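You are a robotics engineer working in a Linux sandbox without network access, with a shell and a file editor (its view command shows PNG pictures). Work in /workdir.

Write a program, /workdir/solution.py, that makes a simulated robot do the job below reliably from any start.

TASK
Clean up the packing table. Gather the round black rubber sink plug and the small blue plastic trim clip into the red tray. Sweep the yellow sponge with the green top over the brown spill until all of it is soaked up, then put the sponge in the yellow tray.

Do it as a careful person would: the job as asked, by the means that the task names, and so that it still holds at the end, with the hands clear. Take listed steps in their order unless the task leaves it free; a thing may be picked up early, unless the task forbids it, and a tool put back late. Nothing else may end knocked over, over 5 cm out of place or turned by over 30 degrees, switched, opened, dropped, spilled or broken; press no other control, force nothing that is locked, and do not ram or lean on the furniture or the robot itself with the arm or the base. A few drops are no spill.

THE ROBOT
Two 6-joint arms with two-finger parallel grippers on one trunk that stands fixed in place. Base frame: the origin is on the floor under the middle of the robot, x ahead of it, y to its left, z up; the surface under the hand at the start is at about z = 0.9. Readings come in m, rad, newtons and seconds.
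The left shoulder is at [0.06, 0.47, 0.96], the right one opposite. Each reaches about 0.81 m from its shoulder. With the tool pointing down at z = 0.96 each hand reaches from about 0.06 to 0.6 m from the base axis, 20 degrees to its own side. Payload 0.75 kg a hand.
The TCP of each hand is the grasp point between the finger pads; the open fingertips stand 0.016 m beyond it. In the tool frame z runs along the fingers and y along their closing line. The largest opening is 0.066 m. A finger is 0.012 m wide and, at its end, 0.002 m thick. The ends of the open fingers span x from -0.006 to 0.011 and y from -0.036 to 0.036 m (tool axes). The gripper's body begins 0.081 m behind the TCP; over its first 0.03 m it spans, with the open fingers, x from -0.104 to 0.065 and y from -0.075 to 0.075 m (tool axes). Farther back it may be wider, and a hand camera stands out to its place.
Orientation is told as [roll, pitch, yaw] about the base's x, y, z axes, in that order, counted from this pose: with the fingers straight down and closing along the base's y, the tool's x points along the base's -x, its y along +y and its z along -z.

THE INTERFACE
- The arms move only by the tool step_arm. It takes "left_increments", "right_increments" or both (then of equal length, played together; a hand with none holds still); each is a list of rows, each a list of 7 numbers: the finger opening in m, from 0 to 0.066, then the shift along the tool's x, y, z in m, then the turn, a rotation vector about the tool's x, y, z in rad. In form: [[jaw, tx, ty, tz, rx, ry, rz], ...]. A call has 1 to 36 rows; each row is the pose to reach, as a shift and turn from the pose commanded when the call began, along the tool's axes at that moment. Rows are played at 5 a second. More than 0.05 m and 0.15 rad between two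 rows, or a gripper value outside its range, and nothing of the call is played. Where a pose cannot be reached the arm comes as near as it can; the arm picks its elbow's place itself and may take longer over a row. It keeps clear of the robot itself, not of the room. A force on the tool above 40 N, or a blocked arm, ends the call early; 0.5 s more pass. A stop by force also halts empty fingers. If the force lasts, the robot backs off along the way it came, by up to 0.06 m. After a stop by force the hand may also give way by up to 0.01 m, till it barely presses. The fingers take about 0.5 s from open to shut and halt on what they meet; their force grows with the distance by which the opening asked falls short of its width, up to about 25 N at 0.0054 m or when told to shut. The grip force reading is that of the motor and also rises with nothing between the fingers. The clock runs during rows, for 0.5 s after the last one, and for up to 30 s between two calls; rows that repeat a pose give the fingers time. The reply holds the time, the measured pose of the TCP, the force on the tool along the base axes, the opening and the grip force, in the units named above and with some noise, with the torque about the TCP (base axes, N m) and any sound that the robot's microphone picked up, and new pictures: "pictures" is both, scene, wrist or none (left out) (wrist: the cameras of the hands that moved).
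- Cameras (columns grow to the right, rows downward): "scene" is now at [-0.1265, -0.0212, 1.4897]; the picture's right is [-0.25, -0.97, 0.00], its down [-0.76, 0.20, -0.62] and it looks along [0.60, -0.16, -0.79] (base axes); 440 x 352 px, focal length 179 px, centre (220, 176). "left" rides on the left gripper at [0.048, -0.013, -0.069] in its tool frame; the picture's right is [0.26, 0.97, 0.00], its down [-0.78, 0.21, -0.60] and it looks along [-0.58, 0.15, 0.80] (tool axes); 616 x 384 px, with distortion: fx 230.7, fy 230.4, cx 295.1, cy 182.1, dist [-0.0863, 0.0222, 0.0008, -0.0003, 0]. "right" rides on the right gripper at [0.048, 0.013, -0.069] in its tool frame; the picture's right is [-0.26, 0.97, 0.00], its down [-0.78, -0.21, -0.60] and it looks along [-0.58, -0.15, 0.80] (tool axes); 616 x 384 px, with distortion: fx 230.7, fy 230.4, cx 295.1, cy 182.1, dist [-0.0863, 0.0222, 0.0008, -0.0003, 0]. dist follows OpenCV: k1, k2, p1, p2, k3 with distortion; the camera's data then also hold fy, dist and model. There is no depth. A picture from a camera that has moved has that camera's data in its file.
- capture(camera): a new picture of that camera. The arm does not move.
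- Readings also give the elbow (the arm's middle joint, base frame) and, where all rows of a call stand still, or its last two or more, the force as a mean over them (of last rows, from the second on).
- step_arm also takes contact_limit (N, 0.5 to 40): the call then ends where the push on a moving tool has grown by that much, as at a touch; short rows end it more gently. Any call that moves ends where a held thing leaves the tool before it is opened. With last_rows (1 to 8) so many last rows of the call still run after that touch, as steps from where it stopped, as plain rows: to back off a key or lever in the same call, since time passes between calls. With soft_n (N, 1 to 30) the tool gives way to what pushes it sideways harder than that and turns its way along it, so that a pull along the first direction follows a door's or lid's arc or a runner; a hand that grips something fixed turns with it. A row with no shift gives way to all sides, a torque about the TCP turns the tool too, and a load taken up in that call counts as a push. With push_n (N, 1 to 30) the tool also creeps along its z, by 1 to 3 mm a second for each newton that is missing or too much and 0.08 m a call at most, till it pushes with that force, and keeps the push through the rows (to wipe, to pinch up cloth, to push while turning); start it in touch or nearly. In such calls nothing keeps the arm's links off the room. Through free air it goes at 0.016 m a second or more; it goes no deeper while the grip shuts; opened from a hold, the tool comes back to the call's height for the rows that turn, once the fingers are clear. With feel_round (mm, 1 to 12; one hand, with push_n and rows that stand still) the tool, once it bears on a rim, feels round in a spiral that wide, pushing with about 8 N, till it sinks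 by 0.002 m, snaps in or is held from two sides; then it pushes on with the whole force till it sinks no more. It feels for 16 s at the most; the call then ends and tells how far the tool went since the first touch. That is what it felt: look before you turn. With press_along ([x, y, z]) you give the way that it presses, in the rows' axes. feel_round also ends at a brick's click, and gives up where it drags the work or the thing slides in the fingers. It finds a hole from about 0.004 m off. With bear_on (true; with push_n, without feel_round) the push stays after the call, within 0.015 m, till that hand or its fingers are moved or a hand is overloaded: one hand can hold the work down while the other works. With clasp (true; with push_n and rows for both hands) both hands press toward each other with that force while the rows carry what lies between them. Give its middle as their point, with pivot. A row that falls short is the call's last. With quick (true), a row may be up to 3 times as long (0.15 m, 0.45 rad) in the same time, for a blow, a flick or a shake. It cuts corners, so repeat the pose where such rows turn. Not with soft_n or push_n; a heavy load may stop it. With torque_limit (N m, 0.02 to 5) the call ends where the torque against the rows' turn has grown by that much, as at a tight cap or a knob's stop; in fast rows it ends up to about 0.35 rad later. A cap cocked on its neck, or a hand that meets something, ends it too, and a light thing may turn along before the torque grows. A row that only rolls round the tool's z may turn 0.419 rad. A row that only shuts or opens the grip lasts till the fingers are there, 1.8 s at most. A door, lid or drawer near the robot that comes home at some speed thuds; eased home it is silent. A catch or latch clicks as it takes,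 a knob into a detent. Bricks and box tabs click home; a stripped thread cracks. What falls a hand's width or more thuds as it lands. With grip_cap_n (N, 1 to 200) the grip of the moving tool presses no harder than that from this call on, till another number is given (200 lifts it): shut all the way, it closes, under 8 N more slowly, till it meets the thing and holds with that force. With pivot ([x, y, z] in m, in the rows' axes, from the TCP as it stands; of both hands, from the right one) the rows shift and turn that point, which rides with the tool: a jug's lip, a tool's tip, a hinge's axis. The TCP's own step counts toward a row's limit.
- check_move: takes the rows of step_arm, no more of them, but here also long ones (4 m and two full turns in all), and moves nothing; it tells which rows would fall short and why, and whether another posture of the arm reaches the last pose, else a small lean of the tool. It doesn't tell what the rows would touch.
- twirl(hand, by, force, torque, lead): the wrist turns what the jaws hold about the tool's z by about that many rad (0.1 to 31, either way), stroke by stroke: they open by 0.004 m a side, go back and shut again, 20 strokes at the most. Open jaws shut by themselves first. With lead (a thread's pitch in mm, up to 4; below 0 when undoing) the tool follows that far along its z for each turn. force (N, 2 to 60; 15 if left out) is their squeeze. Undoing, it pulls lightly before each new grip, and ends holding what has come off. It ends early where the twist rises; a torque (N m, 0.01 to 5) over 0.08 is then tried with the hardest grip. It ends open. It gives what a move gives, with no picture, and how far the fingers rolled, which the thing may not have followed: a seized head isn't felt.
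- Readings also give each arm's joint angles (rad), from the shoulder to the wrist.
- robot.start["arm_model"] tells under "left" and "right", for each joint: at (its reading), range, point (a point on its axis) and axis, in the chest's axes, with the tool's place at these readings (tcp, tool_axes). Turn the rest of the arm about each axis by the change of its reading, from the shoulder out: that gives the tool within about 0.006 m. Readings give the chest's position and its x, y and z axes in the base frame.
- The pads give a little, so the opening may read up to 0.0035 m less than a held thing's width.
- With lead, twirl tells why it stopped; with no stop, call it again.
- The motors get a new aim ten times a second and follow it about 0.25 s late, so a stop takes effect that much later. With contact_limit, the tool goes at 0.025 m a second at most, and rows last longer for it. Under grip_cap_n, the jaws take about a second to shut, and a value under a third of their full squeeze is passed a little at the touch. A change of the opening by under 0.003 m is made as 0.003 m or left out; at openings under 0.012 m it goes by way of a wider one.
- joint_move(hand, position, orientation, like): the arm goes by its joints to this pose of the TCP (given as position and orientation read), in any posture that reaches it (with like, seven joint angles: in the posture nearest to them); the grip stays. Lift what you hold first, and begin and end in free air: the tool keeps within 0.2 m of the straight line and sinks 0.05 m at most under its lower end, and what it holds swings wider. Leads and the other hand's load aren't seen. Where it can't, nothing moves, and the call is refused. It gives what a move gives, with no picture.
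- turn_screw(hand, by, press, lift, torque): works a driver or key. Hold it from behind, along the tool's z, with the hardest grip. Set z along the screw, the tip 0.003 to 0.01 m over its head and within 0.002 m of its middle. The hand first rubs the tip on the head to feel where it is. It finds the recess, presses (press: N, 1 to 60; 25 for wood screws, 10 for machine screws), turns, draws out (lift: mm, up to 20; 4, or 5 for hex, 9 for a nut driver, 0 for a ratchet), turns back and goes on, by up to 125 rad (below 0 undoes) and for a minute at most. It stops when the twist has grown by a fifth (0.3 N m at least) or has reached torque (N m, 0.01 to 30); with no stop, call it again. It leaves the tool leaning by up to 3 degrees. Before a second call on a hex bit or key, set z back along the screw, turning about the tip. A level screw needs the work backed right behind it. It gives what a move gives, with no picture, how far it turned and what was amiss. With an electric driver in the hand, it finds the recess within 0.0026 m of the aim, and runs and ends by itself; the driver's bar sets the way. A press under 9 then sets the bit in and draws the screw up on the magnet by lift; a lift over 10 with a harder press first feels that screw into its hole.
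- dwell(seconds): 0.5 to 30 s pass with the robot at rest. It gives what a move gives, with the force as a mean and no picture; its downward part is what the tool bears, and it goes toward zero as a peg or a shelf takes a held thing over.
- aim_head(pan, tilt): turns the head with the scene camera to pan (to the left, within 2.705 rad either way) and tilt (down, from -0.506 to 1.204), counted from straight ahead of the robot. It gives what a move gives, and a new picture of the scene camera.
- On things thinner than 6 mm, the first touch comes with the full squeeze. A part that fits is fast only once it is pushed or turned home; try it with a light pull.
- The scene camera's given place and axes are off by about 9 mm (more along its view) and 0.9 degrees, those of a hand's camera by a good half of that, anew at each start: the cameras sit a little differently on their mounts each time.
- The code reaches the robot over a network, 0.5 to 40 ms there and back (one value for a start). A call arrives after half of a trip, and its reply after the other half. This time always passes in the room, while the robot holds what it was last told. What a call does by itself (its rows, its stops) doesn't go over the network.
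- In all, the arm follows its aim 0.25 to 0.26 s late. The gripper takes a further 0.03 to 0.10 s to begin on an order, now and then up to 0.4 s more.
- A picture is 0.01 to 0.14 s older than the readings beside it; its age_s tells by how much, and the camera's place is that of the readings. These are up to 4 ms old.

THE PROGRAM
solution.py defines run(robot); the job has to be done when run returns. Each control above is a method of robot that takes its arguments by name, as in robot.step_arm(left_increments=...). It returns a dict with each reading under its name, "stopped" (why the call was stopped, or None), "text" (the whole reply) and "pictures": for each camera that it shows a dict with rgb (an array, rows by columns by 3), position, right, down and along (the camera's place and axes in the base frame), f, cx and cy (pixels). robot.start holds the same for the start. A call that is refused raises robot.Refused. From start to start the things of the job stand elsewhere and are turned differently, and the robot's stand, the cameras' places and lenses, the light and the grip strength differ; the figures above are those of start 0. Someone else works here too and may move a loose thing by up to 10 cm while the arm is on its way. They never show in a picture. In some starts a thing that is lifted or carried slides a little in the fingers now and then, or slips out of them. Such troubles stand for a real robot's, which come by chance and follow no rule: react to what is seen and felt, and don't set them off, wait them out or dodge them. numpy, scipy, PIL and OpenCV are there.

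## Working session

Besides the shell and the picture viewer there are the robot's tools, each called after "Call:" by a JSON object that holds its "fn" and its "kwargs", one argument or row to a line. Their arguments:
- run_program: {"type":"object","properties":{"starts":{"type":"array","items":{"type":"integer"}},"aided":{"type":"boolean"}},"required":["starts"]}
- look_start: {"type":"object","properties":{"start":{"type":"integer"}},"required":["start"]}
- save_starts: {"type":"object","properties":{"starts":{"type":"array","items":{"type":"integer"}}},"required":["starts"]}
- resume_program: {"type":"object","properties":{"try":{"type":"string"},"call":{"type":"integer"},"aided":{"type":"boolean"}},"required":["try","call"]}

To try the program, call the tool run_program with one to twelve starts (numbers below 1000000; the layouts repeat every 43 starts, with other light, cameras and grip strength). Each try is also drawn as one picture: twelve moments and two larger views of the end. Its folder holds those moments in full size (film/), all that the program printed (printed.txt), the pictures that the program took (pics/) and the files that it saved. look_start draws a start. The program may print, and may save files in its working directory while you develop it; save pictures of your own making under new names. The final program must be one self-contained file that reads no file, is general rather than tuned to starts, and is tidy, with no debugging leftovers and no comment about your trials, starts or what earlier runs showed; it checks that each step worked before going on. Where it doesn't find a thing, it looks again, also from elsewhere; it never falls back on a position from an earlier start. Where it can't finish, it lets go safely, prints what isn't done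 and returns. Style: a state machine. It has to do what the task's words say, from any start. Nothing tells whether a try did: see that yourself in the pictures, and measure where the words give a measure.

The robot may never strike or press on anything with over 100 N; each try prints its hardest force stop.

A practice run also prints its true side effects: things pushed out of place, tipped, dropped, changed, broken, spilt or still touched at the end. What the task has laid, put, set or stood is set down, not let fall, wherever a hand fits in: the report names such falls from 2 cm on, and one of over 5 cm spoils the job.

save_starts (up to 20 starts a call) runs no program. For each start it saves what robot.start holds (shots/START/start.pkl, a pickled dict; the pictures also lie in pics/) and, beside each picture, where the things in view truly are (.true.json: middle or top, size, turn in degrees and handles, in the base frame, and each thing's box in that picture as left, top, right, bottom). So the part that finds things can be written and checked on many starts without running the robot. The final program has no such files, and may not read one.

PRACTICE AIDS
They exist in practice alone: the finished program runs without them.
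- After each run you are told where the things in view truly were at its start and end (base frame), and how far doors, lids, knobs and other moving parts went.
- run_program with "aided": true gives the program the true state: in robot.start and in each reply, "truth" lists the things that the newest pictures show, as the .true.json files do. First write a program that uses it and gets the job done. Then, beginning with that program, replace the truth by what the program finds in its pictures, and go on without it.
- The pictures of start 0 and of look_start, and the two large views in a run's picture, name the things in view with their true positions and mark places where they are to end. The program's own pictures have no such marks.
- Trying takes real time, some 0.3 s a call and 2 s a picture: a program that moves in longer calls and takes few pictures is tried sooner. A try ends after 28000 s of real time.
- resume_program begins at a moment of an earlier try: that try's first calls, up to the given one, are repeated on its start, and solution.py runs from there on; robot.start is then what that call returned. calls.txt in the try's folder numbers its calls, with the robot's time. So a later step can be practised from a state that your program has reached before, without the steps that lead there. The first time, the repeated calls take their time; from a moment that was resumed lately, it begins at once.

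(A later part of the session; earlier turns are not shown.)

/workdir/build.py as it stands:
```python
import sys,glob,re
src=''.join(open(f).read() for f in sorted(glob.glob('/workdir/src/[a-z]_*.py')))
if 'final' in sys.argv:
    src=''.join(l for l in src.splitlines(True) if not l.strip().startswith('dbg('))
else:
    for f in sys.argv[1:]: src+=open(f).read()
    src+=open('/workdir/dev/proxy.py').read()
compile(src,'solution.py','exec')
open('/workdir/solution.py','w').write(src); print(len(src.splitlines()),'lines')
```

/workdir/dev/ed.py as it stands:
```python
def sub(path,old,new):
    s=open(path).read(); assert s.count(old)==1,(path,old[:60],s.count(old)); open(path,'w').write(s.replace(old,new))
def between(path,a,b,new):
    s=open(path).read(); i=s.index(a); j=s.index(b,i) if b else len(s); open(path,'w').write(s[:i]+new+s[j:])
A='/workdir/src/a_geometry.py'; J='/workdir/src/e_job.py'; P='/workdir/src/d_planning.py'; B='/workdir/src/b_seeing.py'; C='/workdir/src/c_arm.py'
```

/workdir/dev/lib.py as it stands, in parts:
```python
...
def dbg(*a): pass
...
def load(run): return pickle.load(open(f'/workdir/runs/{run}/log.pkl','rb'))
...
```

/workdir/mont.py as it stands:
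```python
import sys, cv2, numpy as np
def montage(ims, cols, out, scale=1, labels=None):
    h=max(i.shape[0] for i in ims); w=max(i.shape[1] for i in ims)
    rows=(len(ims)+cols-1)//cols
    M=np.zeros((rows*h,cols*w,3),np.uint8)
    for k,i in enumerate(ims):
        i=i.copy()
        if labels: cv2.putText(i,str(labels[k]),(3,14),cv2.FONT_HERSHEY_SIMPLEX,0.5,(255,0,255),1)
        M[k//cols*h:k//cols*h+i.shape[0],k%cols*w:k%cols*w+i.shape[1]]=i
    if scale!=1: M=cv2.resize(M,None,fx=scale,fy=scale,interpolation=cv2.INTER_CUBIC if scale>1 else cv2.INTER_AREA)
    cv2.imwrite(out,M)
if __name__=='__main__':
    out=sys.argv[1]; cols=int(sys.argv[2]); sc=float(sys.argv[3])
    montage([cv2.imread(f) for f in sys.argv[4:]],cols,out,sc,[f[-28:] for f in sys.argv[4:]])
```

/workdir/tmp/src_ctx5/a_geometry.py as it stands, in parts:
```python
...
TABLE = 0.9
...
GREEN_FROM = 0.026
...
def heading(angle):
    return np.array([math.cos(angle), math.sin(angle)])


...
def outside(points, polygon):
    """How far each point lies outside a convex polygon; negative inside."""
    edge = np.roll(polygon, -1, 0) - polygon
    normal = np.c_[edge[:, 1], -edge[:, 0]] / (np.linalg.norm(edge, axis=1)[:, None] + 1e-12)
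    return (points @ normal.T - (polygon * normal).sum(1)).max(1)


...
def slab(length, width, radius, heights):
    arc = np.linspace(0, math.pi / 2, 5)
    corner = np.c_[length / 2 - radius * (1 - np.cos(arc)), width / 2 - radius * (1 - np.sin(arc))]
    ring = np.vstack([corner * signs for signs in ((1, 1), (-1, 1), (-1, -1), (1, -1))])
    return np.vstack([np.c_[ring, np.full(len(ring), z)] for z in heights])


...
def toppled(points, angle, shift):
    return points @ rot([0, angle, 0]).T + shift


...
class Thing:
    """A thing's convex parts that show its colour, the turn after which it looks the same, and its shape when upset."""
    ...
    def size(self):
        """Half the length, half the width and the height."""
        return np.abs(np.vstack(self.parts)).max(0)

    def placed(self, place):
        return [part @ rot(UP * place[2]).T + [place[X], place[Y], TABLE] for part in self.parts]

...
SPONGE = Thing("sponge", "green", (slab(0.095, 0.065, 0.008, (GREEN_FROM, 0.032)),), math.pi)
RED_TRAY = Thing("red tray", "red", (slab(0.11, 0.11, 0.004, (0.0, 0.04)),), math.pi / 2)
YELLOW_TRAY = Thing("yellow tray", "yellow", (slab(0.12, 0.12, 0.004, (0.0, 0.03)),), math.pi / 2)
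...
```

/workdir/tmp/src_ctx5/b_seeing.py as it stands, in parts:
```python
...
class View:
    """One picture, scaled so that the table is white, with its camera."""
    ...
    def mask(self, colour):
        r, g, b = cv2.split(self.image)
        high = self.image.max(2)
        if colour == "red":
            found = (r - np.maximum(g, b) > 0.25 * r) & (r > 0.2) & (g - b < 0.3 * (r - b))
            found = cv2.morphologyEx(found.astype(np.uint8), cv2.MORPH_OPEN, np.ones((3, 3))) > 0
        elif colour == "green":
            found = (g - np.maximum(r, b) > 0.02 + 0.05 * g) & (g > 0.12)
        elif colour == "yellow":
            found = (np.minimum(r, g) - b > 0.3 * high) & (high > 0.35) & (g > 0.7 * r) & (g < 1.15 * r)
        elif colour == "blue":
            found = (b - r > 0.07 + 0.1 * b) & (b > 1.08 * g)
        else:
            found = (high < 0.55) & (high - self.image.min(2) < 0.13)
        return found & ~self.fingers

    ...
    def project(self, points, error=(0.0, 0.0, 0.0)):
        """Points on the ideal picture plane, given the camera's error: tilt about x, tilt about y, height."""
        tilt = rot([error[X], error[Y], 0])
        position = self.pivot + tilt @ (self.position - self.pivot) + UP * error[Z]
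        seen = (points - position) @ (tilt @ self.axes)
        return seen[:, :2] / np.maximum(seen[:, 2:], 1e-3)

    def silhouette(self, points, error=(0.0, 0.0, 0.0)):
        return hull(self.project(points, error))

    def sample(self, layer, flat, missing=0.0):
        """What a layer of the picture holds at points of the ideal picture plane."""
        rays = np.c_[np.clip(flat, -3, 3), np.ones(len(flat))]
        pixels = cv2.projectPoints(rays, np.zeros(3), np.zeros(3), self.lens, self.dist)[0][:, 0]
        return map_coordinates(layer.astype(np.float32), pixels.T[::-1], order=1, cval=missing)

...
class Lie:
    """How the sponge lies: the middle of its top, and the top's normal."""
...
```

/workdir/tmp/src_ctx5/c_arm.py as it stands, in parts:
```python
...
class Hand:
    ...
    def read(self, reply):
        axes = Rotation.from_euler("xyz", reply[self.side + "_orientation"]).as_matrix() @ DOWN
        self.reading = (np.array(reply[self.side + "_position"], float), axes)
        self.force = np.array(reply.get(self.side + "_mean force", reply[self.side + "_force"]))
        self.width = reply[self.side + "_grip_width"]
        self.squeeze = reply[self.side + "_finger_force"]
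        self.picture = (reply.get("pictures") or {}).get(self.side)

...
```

Call:
{"fn": "run_program", "kwargs": {
  "starts": [48,44,49,51,53,55],
  "aided": true
}}

```text
start 48: the program ran to its end; ended at 334 s after 122 calls; force stops 0; side effects: wash sponge tipped; wash sponge was dropped, not set down; picture: runs/038_start48/film.png
truly, at the start (base frame, m): trim clip middle [0.381, 0.169, 0.909], turned -91.0 degrees; parts tray middle [0.427, 0.074, 0.92], turned -103.0 degrees; sink plug middle [0.463, 0.301, 0.91], turned -143.0 degrees; sponge middle [0.302, -0.181, 0.916]; parts tray middle [0.505, -0.204, 0.915], turned -43.0 degrees; brake pad box middle [0.38, -0.4, 0.937], turned -86.0 degrees
truly, at the end (base frame, m): parts tray middle [0.427, 0.074, 0.92], turned -103.0 degrees; sink plug middle [0.463, 0.301, 0.91], turned -143.0 degrees; sponge middle [0.404, -0.157, 0.933]; parts tray middle [0.505, -0.204, 0.915], turned -43.0 degrees; fuel filter box middle [0.38, -0.58, 0.97], turned -98.0 degrees; brake pad box middle [0.38, -0.4, 0.937], turned -86.0 degrees; parts tray middle [0.37, -0.8, 0.93], turned -90.0 degrees
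truly, parts that move: top packing table drawer slides from 0 (shut) to 336 (open) mm: 0 at the start, 0 to 0 on the way, 0 at the end; scanner clear key slides from 0 (shut) to 4 (open) mm: -0 at the start, -0 to -0 on the way, -0 at the end; second packing table drawer slides from 0 (shut) to 336 (open) mm: 0 at the start, 0 to 0 on the way, 0 at the end
| drop ([106, 49], 65) STOW_SPONGE: x
FIND_SPONGE: the sponge is nowhere to be seen
FIND_SPONGE: the sponge is nowhere to be seen
FIND_SPONGE: the sponge is nowhere to be seen
FIND_SPONGE: the sponge is nowhere to be seen
FIND_SPONGE: the sponge is nowhere to be seen
FIND_SPONGE: the sponge is nowhere to be seen
FIND_SPONGE: the sponge is nowhere to be seen
FIND_SPONGE: the sponge is nowhere to be seen
Not done: putting away the sponge

start 44: the program ran to its end; ended at 235 s after 158 calls; force stops 0; side effects: none; picture: runs/038_start44/film.png
truly, at the start (base frame, m): trim clip middle [0.465, 0.32, 0.909], turned -179.0 degrees; parts tray middle [0.539, 0.078, 0.92], turned 39.0 degrees; sink plug middle [0.496, 0.253, 0.91], turned -90.0 degrees; sponge middle [0.421, -0.244, 0.916]; parts tray middle [0.622, -0.154, 0.915], turned -99.0 degrees; brake pad box middle [0.43, -0.4, 0.937], turned -86.0 degrees
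truly, at the end (base frame, m): trim clip middle [0.465, 0.32, 0.909], turned -179.0 degrees; parts tray middle [0.539, 0.078, 0.92], turned 39.0 degrees; sink plug middle [0.496, 0.253, 0.91], turned -90.0 degrees; sponge middle [0.64, -0.165, 0.92]; parts tray middle [0.636, -0.157, 0.915], turned -96.0 degrees; fuel filter box middle [0.43, -0.58, 0.97], turned -98.0 degrees; brake pad box middle [0.43, -0.4, 0.937], turned -86.0 degrees; parts tray middle [0.42, -0.8, 0.93], turned -90.0 degrees
truly, parts that move: top packing table drawer slides from 0 (shut) to 336 (open) mm: 0 at the start, 0 to 0 on the way, 0 at the end; second packing table drawer slides from 0 (shut) to 336 (open) mm: 0 at the start, 0 to 0 on the way, 0 at the end; scanner clear key slides from 0 (shut) to 4 (open) mm: -0 at the start, -0 to -0 on the way, -0 at the end
| drop ([-31, 84], 78) STOW_SPONGE: x
level ([-18, 119], 32) | drop ([-19, 99], 67) STOW_SPONGE: x
level ([-16, 116], 32) | drop ([-14, 20], 61) STOW_SPONGE: x
level ([-14, -13], 36) The job is done.

start 49: the program ran to its end; ended at 291 s after 194 calls; force stops 4, the hardest at 40 N; side effects: empty tray was pushed out of place; picture: runs/038_start49/film.png
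truly, at the start (base frame, m): trim clip middle [0.384, 0.262, 0.909], turned 12.0 degrees; parts tray middle [0.349, 0.16, 0.92], turned 175.0 degrees; sink plug middle [0.578, 0.256, 0.91], turned -68.0 degrees; sponge middle [0.388, -0.161, 0.916]; parts tray middle [0.596, -0.08, 0.915], turned -93.0 degrees; brake pad box middle [0.38, -0.35, 0.937], turned -86.0 degrees
truly, at the end (base frame, m): trim clip middle [0.384, 0.262, 0.909], turned 12.0 degrees; parts tray middle [0.349, 0.16, 0.92], turned 175.0 degrees; sink plug middle [0.578, 0.256, 0.91], turned -68.0 degrees; sponge middle [0.603, -0.083, 0.942]; parts tray middle [0.672, -0.067, 0.915], turned -81.0 degrees; fuel filter box middle [0.38, -0.53, 0.97], turned -98.0 degrees; brake pad box middle [0.38, -0.35, 0.937], turned -86.0 degrees; parts tray middle [0.37, -0.75, 0.93], turned -90.0 degrees
truly, parts that move: top packing table drawer slides from 0 (shut) to 336 (open) mm: 0 at the start, 0 to 0 on the way, 0 at the end; second packing table drawer slides from 0 (shut) to 336 (open) mm: 0 at the start, 0 to 0 on the way, 0 at the end
| drop ([-98, -13], 67) STOW_SPONGE: x
level ([-118, -18], 32) | drop ([-72, -31], 79) STOW_SPONGE: x
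LEVEL_SPONGE: the right arm was stopped on its way
LEVEL_SPONGE: the right arm was stopped on its way
LEVEL_SPONGE: the right arm was stopped on its way
LEVEL_SPONGE: the right arm was stopped on its way
level ([-110, -39], 32) | drop ([-55, -32], 78) STOW_SPONGE: x
level ([-26, -4], 81) level ([3, -3], 84) LEVEL_SPONGE: it lies out of reach
LEVEL_SPONGE: it lies out of reach
LEVEL_SPONGE: it lies out of reach
LEVEL_SPONGE: it lies out of reach
LEVEL_SPONGE: it lies out of reach
LEVEL_SPONGE: it lies out of reach
Not done: putting away the sponge

start 51: the program ran to its end; ended at 258 s after 111 calls; force stops 0; side effects: wash sponge tipped; wash sponge was dropped, not set down; picture: runs/038_start51/film.png
truly, at the start (base frame, m): trim clip middle [0.497, 0.209, 0.909], turned 7.0 degrees; parts tray middle [0.476, 0.081, 0.92], turned -38.0 degrees; sink plug middle [0.665, 0.185, 0.91], turned 162.0 degrees; sponge middle [0.413, -0.248, 0.916]; parts tray middle [0.596, -0.099, 0.915], turned -81.0 degrees; brake pad box middle [0.43, -0.4, 0.937], turned -86.0 degrees
truly, at the end (base frame, m): trim clip middle [0.497, 0.209, 0.909], turned 7.0 degrees; parts tray middle [0.476, 0.081, 0.92], turned -38.0 degrees; sink plug middle [0.665, 0.185, 0.91], turned 162.0 degrees; sponge middle [0.56, -0.221, 0.933]; parts tray middle [0.596, -0.099, 0.915], turned -81.0 degrees; fuel filter box middle [0.43, -0.58, 0.97], turned -98.0 degrees; brake pad box middle [0.43, -0.4, 0.937], turned -86.0 degrees; parts tray middle [0.42, -0.8, 0.93], turned -90.0 degrees
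truly, parts that move: top packing table drawer slides from 0 (shut) to 336 (open) mm: 0 at the start, 0 to 0 on the way, 0 at the end; second packing table drawer slides from 0 (shut) to 336 (open) mm: 0 at the start, 0 to 0 on the way, 0 at the end; scanner clear key slides from 0 (shut) to 4 (open) mm: -0 at the start, -0 to -0 on the way, -0 at the end
| drop ([-62, -116], 65) STOW_SPONGE: x
FIND_SPONGE: the sponge is nowhere to be seen
FIND_SPONGE: the sponge is nowhere to be seen
FIND_SPONGE: the sponge is nowhere to be seen
FIND_SPONGE: the sponge is nowhere to be seen
FIND_SPONGE: the sponge is nowhere to be seen
FIND_SPONGE: the sponge is nowhere to be seen
FIND_SPONGE: the sponge is nowhere to be seen
FIND_SPONGE: the sponge is nowhere to be seen
Not done: putting away the sponge

start 53: the program ran to its end; ended at 343 s after 135 calls; force stops 0; side effects: wash sponge tipped; wash sponge was dropped, not set down; picture: runs/038_start53/film.png
truly, at the start (base frame, m): trim clip middle [0.369, 0.324, 0.909], turned -165.0 degrees; parts tray middle [0.449, 0.218, 0.92], turned 36.0 degrees; sink plug middle [0.631, 0.24, 0.91], turned -68.0 degrees; sponge middle [0.409, -0.198, 0.916]; parts tray middle [0.568, -0.135, 0.915], turned -38.0 degrees; brake pad box middle [0.43, -0.35, 0.937], turned -86.0 degrees
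truly, at the end (base frame, m): trim clip middle [0.369, 0.324, 0.909], turned -165.0 degrees; parts tray middle [0.449, 0.218, 0.92], turned 36.0 degrees; sink plug middle [0.631, 0.24, 0.91], turned -68.0 degrees; sponge middle [0.442, -0.114, 0.933]; parts tray middle [0.569, -0.134, 0.915], turned -39.0 degrees; fuel filter box middle [0.43, -0.53, 0.97], turned -98.0 degrees; brake pad box middle [0.43, -0.35, 0.937], turned -86.0 degrees; parts tray middle [0.42, -0.75, 0.93], turned -90.0 degrees
truly, parts that move: top packing table drawer slides from 0 (shut) to 336 (open) mm: 0 at the start, 0 to 0 on the way, 0 at the end; second packing table drawer slides from 0 (shut) to 336 (open) mm: 0 at the start, 0 to 0 on the way, 0 at the end
| drop ([-70, 111], 65) STOW_SPONGE: x
FIND_SPONGE: the sponge is nowhere to be seen
FIND_SPONGE: the sponge is nowhere to be seen
FIND_SPONGE: the sponge is nowhere to be seen
FIND_SPONGE: the sponge is nowhere to be seen
FIND_SPONGE: the sponge is nowhere to be seen
FIND_SPONGE: the sponge is nowhere to be seen
FIND_SPONGE: the sponge is nowhere to be seen
FIND_SPONGE: the sponge is nowhere to be seen
Not done: putting away the sponge

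start 55: the program ran to its end; ended at 246 s after 159 calls; force stops 0; side effects: none; picture: runs/038_start55/film.png
truly, at the start (base frame, m): trim clip middle [0.318, 0.247, 0.909], turned 75.0 degrees; parts tray middle [0.392, 0.039, 0.92], turned 125.0 degrees; sink plug middle [0.571, 0.037, 0.91], turned -6.0 degrees; sponge middle [0.368, -0.282, 0.916]; parts tray middle [0.597, -0.106, 0.915], turned 66.0 degrees; brake pad box middle [0.38, -0.45, 0.937], turned -86.0 degrees
truly, at the end (base frame, m): parts tray middle [0.392, 0.039, 0.92], turned 125.0 degrees; sink plug middle [0.571, 0.037, 0.91], turned -6.0 degrees; sponge middle [0.596, -0.107, 0.92]; parts tray middle [0.597, -0.106, 0.915], turned 66.0 degrees; brake pad box middle [0.38, -0.45, 0.937], turned -86.0 degrees; fuel filter box middle [0.38, -0.63, 0.97], turned -98.0 degrees
truly, parts that move: top packing table drawer slides from 0 (shut) to 336 (open) mm: 0 at the start, 0 to 0 on the way, 0 at the end; second packing table drawer slides from 0 (shut) to 336 (open) mm: 0 at the start, 0 to 0 on the way, 0 at the end
| drop ([-88, 20], 73) STOW_SPONGE: x
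level ([-116, 20], 32) | drop ([-85, 46], 74) STOW_SPONGE: x
level ([-119, 43], 32) | drop ([-50, 2], 79) STOW_SPONGE: x
level ([-17, 5], 61) level ([-8, 3], 36) The job is done.
```

```bash
cd /workdir && awk '/STATE LEVEL/{n++} n==2||n==3' runs/038_start49/trace.txt | sed 's/ pic *//' | cut -c1-190 | head -50
```

```text
STATE LEVEL_SPONGE
    choose: slack 0.0258 room 0.0076 cost 0.0127
  #74 r t=114.1 n=12 p=[0.5964, -0.0842, 1.0254] o=[0.089, -0.736, 0.331] F=[-17.6, -14.5, -4.9] w=0.0345 ff=0.0
  #75 r t=115.4 n=4 p=[0.6009, -0.084, 1.0164] o=[0.026, -0.583, 0.34] F=[-23.61, -18.25, -7.55] w=0.0345 ff=0.0
  #76 r t=116.5 n=3 p=[0.6013, -0.0826, 0.9946] o=[0.023, -0.566, 0.346] F=[9.35, 7.62, 2.68] w=0.0345 ff=0.0
  #77 r t=117.9 n=3 p=[0.5993, -0.083, 0.97] o=[0.023, -0.557, 0.351] F=[30.6, 24.25, 4.26] w=0.0345 ff=0.0stopped in row 3 (right hand): the force on the tool passed its limit at 40 N (the 
SETBACK the right arm was stopped on its way
  #78 r t=119.0 n=3 p=[0.6003, -0.083, 0.9811] o=[0.052, -0.67, 0.349] F=[27.7, 21.6, 2.7] w=0.0345 ff=0.2
  #79 r t=120.1 n=2 p=[0.6005, -0.0835, 0.9806] o=[0.049, -0.675, 0.351] F=[27.63, 21.39, 3.18] w=0.0655 ff=0.0
STATE FIND_SPONGE
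  #80 r t=123.3 n=13 p=[0.4534, -0.1321, 1.0697] o=[0.026, -0.195, 0.702] F=[17.13, 13.87, 5.09] w=0.0655 ff=0.0
    fit sponge [ 0.528  -0.1082  0.6121] err [-1.5 31.6] -0.0035 match 0.69 misfit 0.16 shown 1.00 belied 0.00
    lie [ 0.5212 -0.1086  0.9526] [-0.5235 -0.0251] tilt 31.6
STATE LEVEL_SPONGE
    choose: slack 0.0260 room 0.0076 cost 0.0127
  #81 r t=126.7 n=12 p=[0.5974, -0.0861, 1.0328] o=[0.078, -0.754, 0.332] F=[-12.8, -9.8, -2.3] w=0.0345 ff=0.1
  #82 r t=128.0 n=4 p=[0.6007, -0.0844, 1.0215] o=[0.028, -0.576, 0.326] F=[-17.51, -13.53, -5.21] w=0.0345 ff=0.1
  #83 r t=129.5 n=3 p=[0.601, -0.0831, 0.9838] o=[0.016, -0.542, 0.34] F=[25.15, 20.0, 4.92] w=0.0345 ff=0.0stopped in row 3 (right hand): the force on the tool passed its limit at 40 N (the
SETBACK the right arm was stopped on its way
  #84 r t=130.6 n=3 p=[0.6023, -0.0824, 0.9813] o=[0.05, -0.681, 0.347] F=[25.5, 20.5, 2.7] w=0.0345 ff=0.0
  #85 r t=131.7 n=2 p=[0.6022, -0.0823, 0.9816] o=[0.052, -0.681, 0.346] F=[14.94, 12.46, -1.64] w=0.0655 ff=0.0
STATE FIND_SPONGE
  #86 r t=134.8 n=13 p=[0.4525, -0.1336, 1.0691] o=[0.026, -0.19, 0.698] F=[13.33, 10.12, 1.9] w=0.0655 ff=0.1
    fit sponge [ 0.5279 -0.1079  0.6124] err [-1.7 31.6] -0.0037 match 0.68 misfit 0.14 shown 1.00 belied 0.00
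    lie [ 0.521  -0.1082  0.9527] [-0.5233 -0.0289] tilt 31.6
```

```bash
cd /workdir && awk '/STATE LEVEL/{n++} n>=7&&n<=8' runs/038_start49/trace.txt | sed 's/ pic *//' | cut -c1-150 | head -60
```

```text
STATE LEVEL_SPONGE
    choose: slack 0.0350 room 0.0087 cost 0.0095
  #148 r t=224.3 n=6 p=[0.4857, -0.1479, 1.0161] o=[0.035, -0.368, 0.536] F=[20.0, 15.1, 5.0] w=0.035 ff=0.1
  #149 r t=225.4 n=3 p=[0.4843, -0.1513, 1.0061] o=[0.041, -0.391, 0.53] F=[18.21, 14.44, 3.77] w=0.035 ff=0.0
  #150 r t=226.5 n=3 p=[0.4851, -0.1512, 1.0004] o=[0.035, -0.401, 0.532] F=[15.93, 11.21, 4.18] w=0.035 ff=0.1
  #151 r t=227.6 n=3 p=[0.4847, -0.1511, 0.998] o=[0.037, -0.401, 0.532] F=[8.07, 5.85, 3.1] w=0.035 ff=0.0
  #152 r t=228.8 n=3 p=[0.4843, -0.1493, 0.9959] o=[0.045, -0.405, 0.527] F=[4.46, 3.52, 6.15] w=0.035 ff=0.1
  #153 r t=229.9 n=3 p=[0.4848, -0.1502, 0.9879] o=[0.037, -0.393, 0.532] F=[1.31, 0.13, 5.93] w=0.035 ff=0.1
  #154 r t=231.0 n=3 p=[0.4848, -0.1505, 0.9784] o=[0.037, -0.395, 0.533] F=[2.64, 1.44, 6.6] w=0.035 ff=0.1
  #155 r t=232.1 n=3 p=[0.4846, -0.1501, 0.9691] o=[0.035, -0.388, 0.532] F=[2.96, 1.55, 6.39] w=0.035 ff=0.0
  #156 r t=233.2 n=3 p=[0.4856, -0.1493, 0.9588] o=[0.035, -0.388, 0.534] F=[2.74, 1.57, 6.77] w=0.035 ff=0.1
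  #157 r t=234.4 n=3 p=[0.4855, -0.1493, 0.9548] o=[0.037, -0.387, 0.533] F=[3.22, 1.41, 6.42] w=0.035 ff=0.0
    lowered, off [ 0.0008  0.0008 -0.0006  0.0007 -0.0026 -0.0006]
  #158 r t=235.5 n=3 p=[0.4899, -0.1461, 0.95] o=[0.035, -0.377, 0.532] F=[-16.9, -12.5, -3.3] w=0.035 ff=0.0
  #159 r t=236.8 n=4 p=[0.5011, -0.1388, 0.9554] o=[0.042, -0.389, 0.531] F=[-17.4, -11.6, -4.3] w=0.035 ff=0.1
  #160 r t=238.1 n=4 p=[0.5106, -0.1343, 0.9555] o=[0.042, -0.391, 0.531] F=[-18.1, -12.6, -4.5] w=0.035 ff=0.1
  #161 r t=239.2 n=3 p=[0.5196, -0.1304, 0.956] o=[0.032, -0.389, 0.537] F=[-18.4, -13.8, -4.3] w=0.035 ff=0.0
  #162 r t=240.6 n=4 p=[0.5264, -0.1249, 0.955] o=[0.033, -0.393, 0.534] F=[-19.0, -13.3, -3.6] w=0.035 ff=0.0
  #163 r t=241.9 n=4 p=[0.5361, -0.1179, 0.9554] o=[0.044, -0.388, 0.529] F=[-20.8, -14.7, -3.7] w=0.035 ff=0.0
  #164 r t=243.0 n=3 p=[0.5444, -0.1132, 0.9558] o=[0.044, -0.389, 0.529] F=[-22.4, -14.9, -4.6] w=0.035 ff=0.0
  #165 r t=244.9 n=7 p=[0.5465, -0.1139, 0.9945] o=[0.037, -0.391, 0.531] F=[-7.3, -5.4, -8.5] w=0.035 ff=0.1
  #166 r t=245.9 n=1 p=[0.5471, -0.1129, 0.9952] o=[0.038, -0.396, 0.531] F=[9.06, 6.65, -0.5] w=0.066 ff=0.0
STATE FIND_SPONGE
  #167 r t=247.8 n=7 p=[0.4939, -0.1508, 1.0656] o=[0.037, -0.295, 0.622] F=[14.26, 10.79, 2.5] w=0.066 ff=0.0
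    fit sponge [ 0.5753 -0.0823  0.9042] err [-4.4 31.8] -0.01 match 0.64 misfit 0.30 shown 0.99 belied 0.01
    lie [ 0.5663 -0.0836  0.9535] [-0.5264 -0.0732] tilt 32.1
STATE LEVEL_SPONGE
    choose: slack 0.0329 room 0.0076 cost 0.0106
  #168 r t=251.2 n=12 p=[0.4989, -0.0893, 1.0338] o=[0.037, -0.585, 0.047] F=[-5.8, -7.3, 0.4] w=0.035 ff=0.2
  #169 r t=252.3 n=3 p=[0.5003, -0.0863, 1.0275] o=[0.042, -0.585, 0.042] F=[2.14, 1.73, 6.83] w=0.035 ff=0.0
  #170 r t=253.4 n=3 p=[0.4989, -0.0866, 1.0161] o=[0.033, -0.576, 0.052] F=[0.26, -0.04, 4.78] w=0.035 ff=0.2
  #171 r t=254.6 n=3 p=[0.4993, -0.0862, 1.0062] o=[0.03, -0.573, 0.052] F=[0.8, 1.42, 5.9] w=0.035 ff=0.0
  #172 r t=255.7 n=3 p=[0.499, -0.0865, 0.997] o=[0.03, -0.573, 0.056] F=[2.08, 3.2, 6.82] w=0.035 ff=0.1
  #173 r t=256.8 n=3 p=[0.499, -0.0861, 0.986] o=[0.03, -0.571, 0.054] F=[2.09, 3.68, 6.15] w=0.035 ff=0.1
  #174 r t=257.9 n=3 p=[0.4998, -0.0873, 0.9759] o=[0.033, -0.579, 0.043] F=[2.41, 3.08, 6.34] w=0.035 ff=0.0
  #175 r t=259.0 n=3 p=[0.4995, -0.087, 0.9669] o=[0.028, -0.574, 0.053] F=[1.48, 3.37, 6.17] w=0.035 ff=0.0
  #176 r t=260.2 n=3 p=[0.4996, -0.0869, 0.9574] o=[0.033, -0.575, 0.051] F=[2.23, 2.89, 6.51] w=0.035 ff=0.1
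  #177 r t=261.3 n=3 p=[0.5, -0.0864, 0.9537] o=[0.033, -0.574, 0.049] F=[2.48, 3.29, 6.66] w=0.035 ff=0.0
    lowered, off [ 0.0007  0.0006 -0.0002 -0.0019 -0.0007  0.0019]
  #178 r t=262.4 n=3 p=[0.5066, -0.0877, 0.949] o=[0.024, -0.569, 0.056] F=[-15.1, -16.9, -3.6] w=0.035 ff=0.1
  #179 r t=263.7 n=4 p=[0.5195, -0.0857, 0.9537] o=[0.031, -0.573, 0.052] F=[-17.3, -16.5, -3.2] w=0.035 ff=0.0
  #180 r t=264.9 n=3 p=[0.5295, -0.0845, 0.9539] o=[0.032, -0.572, 0.054] F=[-18.3, -18.4, -3.7] w=0.035 ff=0.1
  #181 r t=266.0 n=3 p=[0.5394, -0.0842, 0.9535] o=[0.028, -0.576, 0.049] F=[-19.1, -18.2, -4.5] w=0.035 ff=0.1
  #182 r t=267.1 n=3 p=[0.5485, -0.0837, 0.9542] o=[0.03, -0.576, 0.047] F=[-18.4, -18.0, -2.2] w=0.035 ff=0.0
  #183 r t=268.4 n=4 p=[0.5596, -0.0821, 0.9547] o=[0.032, -0.574, 0.051] F=[-21.9, -20.3, -4.9] w=0.035 ff=0.1
  #184 r t=269.5 n=3 p=[0.5693, -0.0819, 0.9548] o=[0.033, -0.574, 0.049] F=[-21.7, -19.4, -3.7] w=0.035 ff=0.0
  #185 r t=271.5 n=7 p=[0.5716, -0.0814, 0.9858] o=[0.059, -0.633, 0.068] F=[18.1, 16.8, 0.5] w=0.035 ff=0.0
  #186 r t=272.4 n=1 p=[0.5719, -0.0814, 0.9879] o=[0.066, -0.643, 0.065] F=[22.8, 22.22, 2.74] w=0.066 ff=0.0
STATE FIND_SPONGE
  #187 r t=275.3 n=12 p=[0.5133, -0.133, 1.0542] o=[0.044, -0.365, 0.621] F=[2.22, 2.13, -7.39] w=0.066 ff=0.1
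    fit sponge [ 0.6074 -0.082   0.7832] err [-4.4 34.2] -0.0116 match 0.58 misfit 0.24 shown 1.00 belied 0.00
    lie [ 0.5967 -0.0834  0.9551] [-0.5621 -0.0729] tilt 34.5
```

```bash
cd /workdir && cat dev/lib.py && python3 - <<'EOF'
exec(open('/workdir/dev/ed.py').read())
sub(A,'''RED_TRAY = Thing(''','''STANDING_SPONGES = [Thing("sponge", "green", tuple(toppled(slab(tall, wide, 0.008, layer), math.pi / 2, [-0.032, 0, tall / 2])
                                                   for layer in ((GREEN_FROM, 0.032), (0.0, GREEN_FROM))), 2 * math.pi)
                    for tall, wide in ((0.065, 0.095), (0.095, 0.065))]
RED_TRAY = Thing(''')
open(B,'a').write('''

def standing_lie(view, near):
    """The lie of a sponge that stands on a side or an end near a place, or None. Its green face is then its top."""
    best, lie = 0.5, None
    for shape in STANDING_SPONGES:
        grid = near[:2] + 0.002 * np.mgrid[-90:91, -90:91].reshape(2, -1).T
        flat = view.project(np.c_[grid, np.full(len(grid), TABLE + shape.size[Z])])
        green, yellow = (view.sample(view.mask(colour), flat) > 0.5 for colour in ("green", "yellow"))
        if green.sum() < 50:
            continue
        keep = (view.sample(view.fingers, flat, 1.0) < 0.5) & (np.abs(grid - np.median(grid[green], 0)).max(1) < 0.08)
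        grid, flat, green, yellow = grid[keep], flat[keep], green[keep], yellow[keep]
        for yaw in np.arange(0, shape.period, math.pi / 36) if green.any() else ():
            place = np.r_[grid[green].mean(0), yaw]
            for _ in range(3):
                pad, foam = (outside(flat, view.silhouette(part)) < 0 for part in shape.placed(place))
                facing = heading(yaw) @ (view.position - place)[:2] > 0
                pad, foam = (pad, foam & ~pad) if facing else (pad & ~foam, foam)
                place[:2] += grid[green].mean(0) - grid[pad].mean(0) if pad.any() else 0
            match = (pad & green).sum() / (pad | green).sum() * (foam & yellow).sum() / max(foam.sum(), 1)
            if match > best:
                best, lie = match, Lie(np.r_[place[:2], TABLE + shape.size[Z] / 2], np.r_[heading(yaw), 0])
    dbg('    standing', lie, round(best, 2))
    return lie
''')
EOF
python3 build.py; cat > tmp/t.py <<'EOF'
exec(open('/workdir/dev/lib.py').read())
import time
for run,lo,hi in (('038_start48',30,60),('038_start51',30,60),('038_start53',30,60),('037_start48',155,175)):
    log=load(run); n=0
    for i,(name,k,r) in enumerate(log):
        p=(r.get('pictures') or {}).get('right'); t=[t for t in r.get('truth',[]) if t['name']=='sponge']
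        if not p or not t or r['right_grip_width']<0.064 or not (t[0]['top_z']>0.96) or i<lo: continue
        v=View(p); v.fingers=cv2.dilate((View(log[0][2]['pictures']['right']).image.max(2)<0.25).astype(np.uint8),np.ones((3,3)))>0; v.fingers&=v.image.max(2)<0.3
        t0=time.time(); lie=standing_lie(v,np.array(t[0]['centre'])+[0.03,0.02,0])
        print(run,i,t[0]['centre'],t[0]['top_z'],lie and ((lie.top-0.016*lie.normal-t[0]['centre'])*1000).round(),lie and round(math.degrees(math.atan2(lie.normal[1],lie.normal[0]))),'%.1fs'%(time.time()-t0)); n+=1
        if n>=8: break
EOF
python3 tmp/t.py 2>&1 | cut -c1-150
```

```text
import sys,pickle,glob; sys.path.insert(0,'/workdir')
for f in sorted(glob.glob('/workdir/src/[a-z]_*.py')): exec(compile(open(f).read(),f,'exec'))
from mont import montage
np.set_printoptions(precision=4,suppress=True,linewidth=200)
def dbg(*a): pass
class Fake:
    def __init__(s,log): s.start=log[0][2]
def load(run): return pickle.load(open(f'/workdir/runs/{run}/log.pkl','rb'))
def true(r,thing):
    for t in r.get('truth',[]):
        if t['name']==thing.name or (t['name']=='parts tray' and 'tray' in thing.name and abs(t['size'][0]-2*thing.size[0])<0.003):
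            return np.r_[t['centre'][:2],np.radians(t.get('yaw',0))]
S=(0,1,2,4,5,6,7,8,9,10,11,12)
def overlay(pic,v,th,f,half=110,z=2):
    b=min(candidates(v,th)[:3],key=lambda b:distance(b.place,f.place)); u,w=b.contour.mean(0).astype(int)
    im=np.ascontiguousarray(np.pad(pic['rgb'],((half,half),(half,half),(0,0)))[w:w+2*half,u:u+2*half,::-1]); im=cv2.resize(im,None,fx=z,fy=z,interpolation=cv2.INTER_CUBIC)
    for part in th.placed(f.place):
        sil=v.silhouette(part,f.error); px=cv2.projectPoints(np.c_[sil,np.ones(len(sil))],np.zeros(3),np.zeros(3),v.lens,v.dist)[0][:,0]
        cv2.polylines(im,[np.round(((px-[u-half,w-half])+0.5)*z-0.5).astype(np.int32)],True,(0,0,255),1)
    for e in v.edge(b.contour,len(th.parts)==1): cv2.circle(im,tuple(np.round((e-[u-half,w-half]+0.5)*z-0.5).astype(int)),0,(255,0,0))
    return im
1362 lines
038_start48 32 [0.404, -0.157, 0.933] 0.965 None None 0.4s
038_start48 33 [0.404, -0.157, 0.933] 0.965 None None 0.5s
038_start48 37 [0.404, -0.157, 0.933] 0.965 None None 0.5s
038_start48 38 [0.404, -0.157, 0.933] 0.965 None None 0.5s
038_start48 39 [0.404, -0.157, 0.933] 0.965 None None 0.4s
038_start48 40 [0.404, -0.157, 0.933] 0.965 None None 0.5s
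038_start48 41 [0.404, -0.157, 0.933] 0.965 None None 0.5s
038_start48 42 [0.404, -0.157, 0.933] 0.965 None None 0.5s
038_start51 44 [0.56, -0.221, 0.933] 0.965 None None 0.2s
038_start51 46 [0.56, -0.221, 0.933] 0.965 None None 0.5s
038_start51 50 [0.56, -0.221, 0.933] 0.965 None None 0.6s
038_start51 51 [0.56, -0.221, 0.933] 0.965 None None 0.5s
038_start51 52 [0.56, -0.221, 0.933] 0.965 None None 0.4s
038_start51 53 [0.56, -0.221, 0.933] 0.965 None None 0.6s
038_start51 54 [0.56, -0.221, 0.933] 0.965 [-11. -12.  -1.] -130 0.4s
038_start51 55 [0.56, -0.221, 0.933] 0.965 None None 0.5s
038_start53 45 [0.442, -0.114, 0.933] 0.965 None None 0.4s
038_start53 46 [0.442, -0.114, 0.933] 0.965 None None 0.5s
038_start53 50 [0.442, -0.114, 0.933] 0.965 None None 0.5s
038_start53 51 [0.442, -0.114, 0.933] 0.965 None None 0.1s
038_start53 52 [0.442, -0.114, 0.933] 0.965 None None 0.4s
038_start53 53 [0.442, -0.114, 0.933] 0.965 None None 0.6s
038_start53 54 [0.442, -0.114, 0.933] 0.965 None None 0.5s
038_start53 55 [0.442, -0.114, 0.933] 0.965 None None 0.3s
037_start48 157 [0.404, -0.236, 0.933] 0.966 None None 0.5s
037_start48 163 [0.355, -0.188, 0.947] 0.995 None None 0.4s
037_start48 167 [0.355, -0.188, 0.947] 0.995 None None 0.5s
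037_start48 168 [0.355, -0.188, 0.947] 0.995 None None 0.5s
037_start48 169 [0.355, -0.188, 0.947] 0.995 None None 0.1s
037_start48 170 [0.355, -0.188, 0.947] 0.995 None None 0.5s
037_start48 171 [0.355, -0.188, 0.947] 0.995 None None 0.5s
037_start48 172 [0.355, -0.188, 0.947] 0.995 None None 0.5s
```

```bash
cd /workdir && cat > tmp/t2.py <<'EOF'
exec(open('/workdir/dev/lib.py').read())
ims=[]
for run,i in (('038_start48',33),('038_start51',46),('038_start53',46),('037_start48',167)):
    log=load(run); r=log[i][2]; p=r['pictures']['right']; v=View(p)
    im=np.ascontiguousarray(p['rgb'][...,::-1]); m=np.zeros_like(im); m[v.mask('green')]=(0,255,0); m[v.mask('yellow')]=(0,255,255)
    ims+=[im,m]
montage(ims,2,'/workdir/tmp/a.png',0.8,['']*8)
EOF
python3 tmp/t2.py
```

```text
(no output)
```

View /workdir/tmp/a.png

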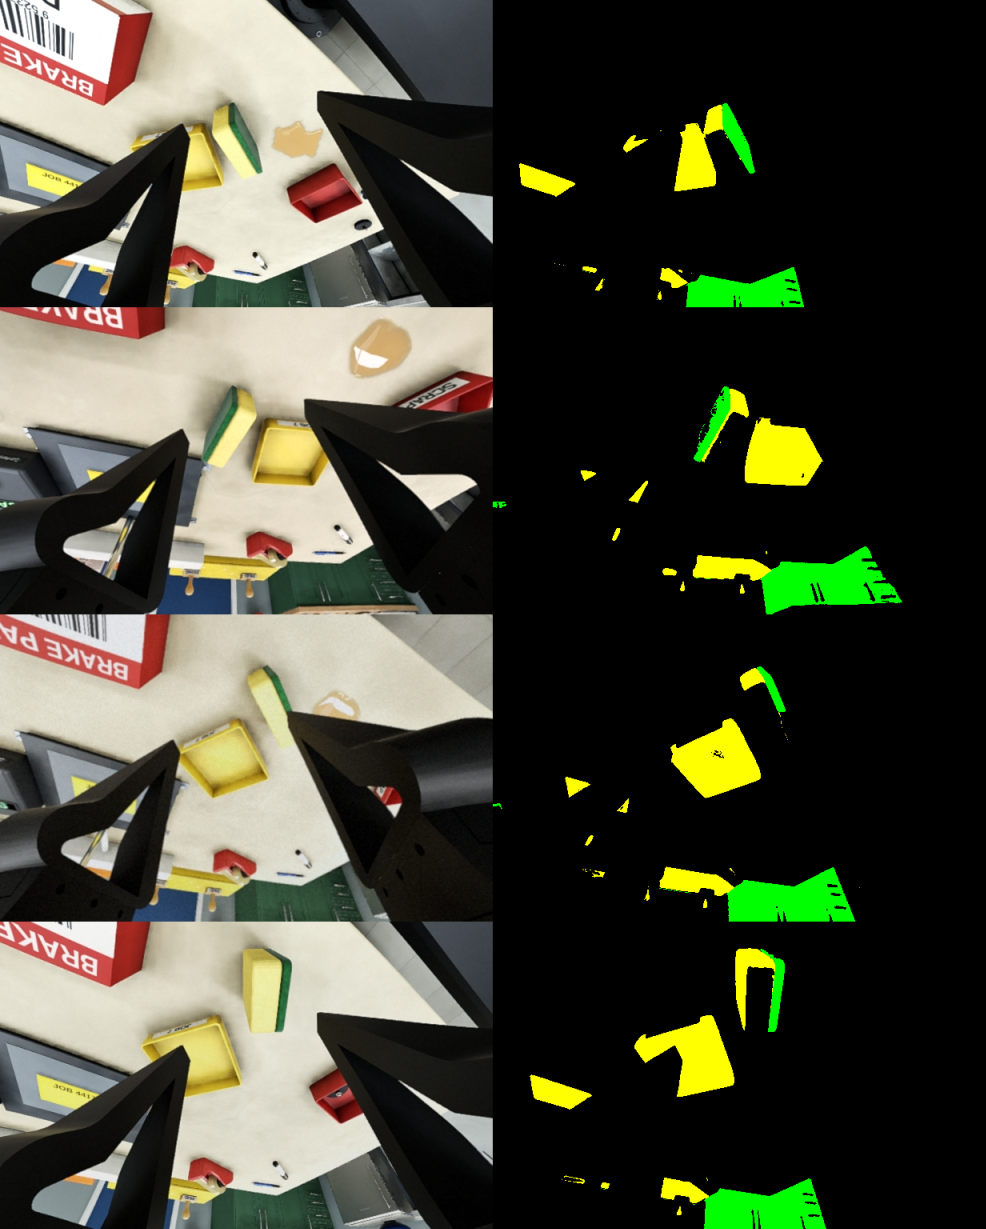

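```bash
cd /workdir && python3 - <<'EOF'
exec(open('/workdir/dev/ed.py').read())
sub(B,'''        elif colour == "blue":''','''        elif colour == "foam":
            found = (np.minimum(r, g) - b > 0.1 * high) & (high > 0.35) & (g > 0.8 * r) & (g < 1.15 * r)
        elif colour == "blue":''')
sub(B,'''for colour in ("green", "yellow"))
        if green''','''for colour in ("green", "foam"))
        if green''')
EOF
sed -i 's/^import time/import time\ndef dbg(*a): print(a[-1],end=" ")/' tmp/t.py; python3 tmp/t.py 2>&1 | cut -c1-150
```

```text
0.71 038_start48 32 [0.404, -0.157, 0.933] 0.965 [-12.  -4.  -1.] 145 0.4s
0.87 038_start48 33 [0.404, -0.157, 0.933] 0.965 [  1. -11.  -1.] 145 0.5s
0.55 038_start48 37 [0.404, -0.157, 0.933] 0.965 [-9. -7. 14.] 150 0.5s
0.79 038_start48 38 [0.404, -0.157, 0.933] 0.965 [  7. -11.  -1.] 145 0.4s
0.68 038_start48 39 [0.404, -0.157, 0.933] 0.965 [ 8.  7. 14.] 145 0.4s
0.93 038_start48 40 [0.404, -0.157, 0.933] 0.965 [-1. -8. -1.] 145 0.5s
0.87 038_start48 41 [0.404, -0.157, 0.933] 0.965 [-2. -3. -1.] 145 0.5s
0.96 038_start48 42 [0.404, -0.157, 0.933] 0.965 [ 13. -13.  -1.] 145 0.5s
0.5 038_start51 44 [0.56, -0.221, 0.933] 0.965 None None 0.2s
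0.65 038_start51 46 [0.56, -0.221, 0.933] 0.965 [-1.  2. -1.] -100 0.5s
0.77 038_start51 50 [0.56, -0.221, 0.933] 0.965 [12. -5. -1.] -105 0.6s
0.74 038_start51 51 [0.56, -0.221, 0.933] 0.965 [10. -3. -1.] -105 0.5s
0.61 038_start51 52 [0.56, -0.221, 0.933] 0.965 [ 19. -10.  -1.] -100 0.4s
0.7 038_start51 53 [0.56, -0.221, 0.933] 0.965 [18. -4. -1.] -100 0.6s
0.56 038_start51 54 [0.56, -0.221, 0.933] 0.965 [-11. -12.  -1.] -130 0.4s
0.65 038_start51 55 [0.56, -0.221, 0.933] 0.965 [-0.  2. -1.] -100 0.5s
0.77 038_start53 45 [0.442, -0.114, 0.933] 0.965 [ 1. -3. -1.] 145 0.3s
0.68 038_start53 46 [0.442, -0.114, 0.933] 0.965 [ -7. -14.  14.] 145 0.5s
0.69 038_start53 50 [0.442, -0.114, 0.933] 0.965 [ 6.  7. -1.] 145 0.5s
0.5 038_start53 51 [0.442, -0.114, 0.933] 0.965 None None 0.1s
0.66 038_start53 52 [0.442, -0.114, 0.933] 0.965 [ 4.  2. -1.] 145 0.4s
0.88 038_start53 53 [0.442, -0.114, 0.933] 0.965 [-7.  2. -1.] 140 0.5s
0.7 038_start53 54 [0.442, -0.114, 0.933] 0.965 [ 4.  6. -1.] 145 0.5s
0.5 038_start53 55 [0.442, -0.114, 0.933] 0.965 None None 0.3s
0.5 037_start48 157 [0.404, -0.236, 0.933] 0.966 None None 0.5s
0.5 037_start48 163 [0.355, -0.188, 0.947] 0.995 None None 0.4s
0.7 037_start48 167 [0.355, -0.188, 0.947] 0.995 [-4.  0.  1.] 115 0.5s
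0.64 037_start48 168 [0.355, -0.188, 0.947] 0.995 [9. 2. 1.] 125 0.5s
0.5 037_start48 169 [0.355, -0.188, 0.947] 0.995 None None 0.1s
0.8 037_start48 170 [0.355, -0.188, 0.947] 0.995 [-7. -5.  1.] 120 0.5s
0.68 037_start48 171 [0.355, -0.188, 0.947] 0.995 [-3. -2.  1.] 120 0.5s
0.83 037_start48 172 [0.355, -0.188, 0.947] 0.995 [  8. -10.   1.] 115 0.5s
```

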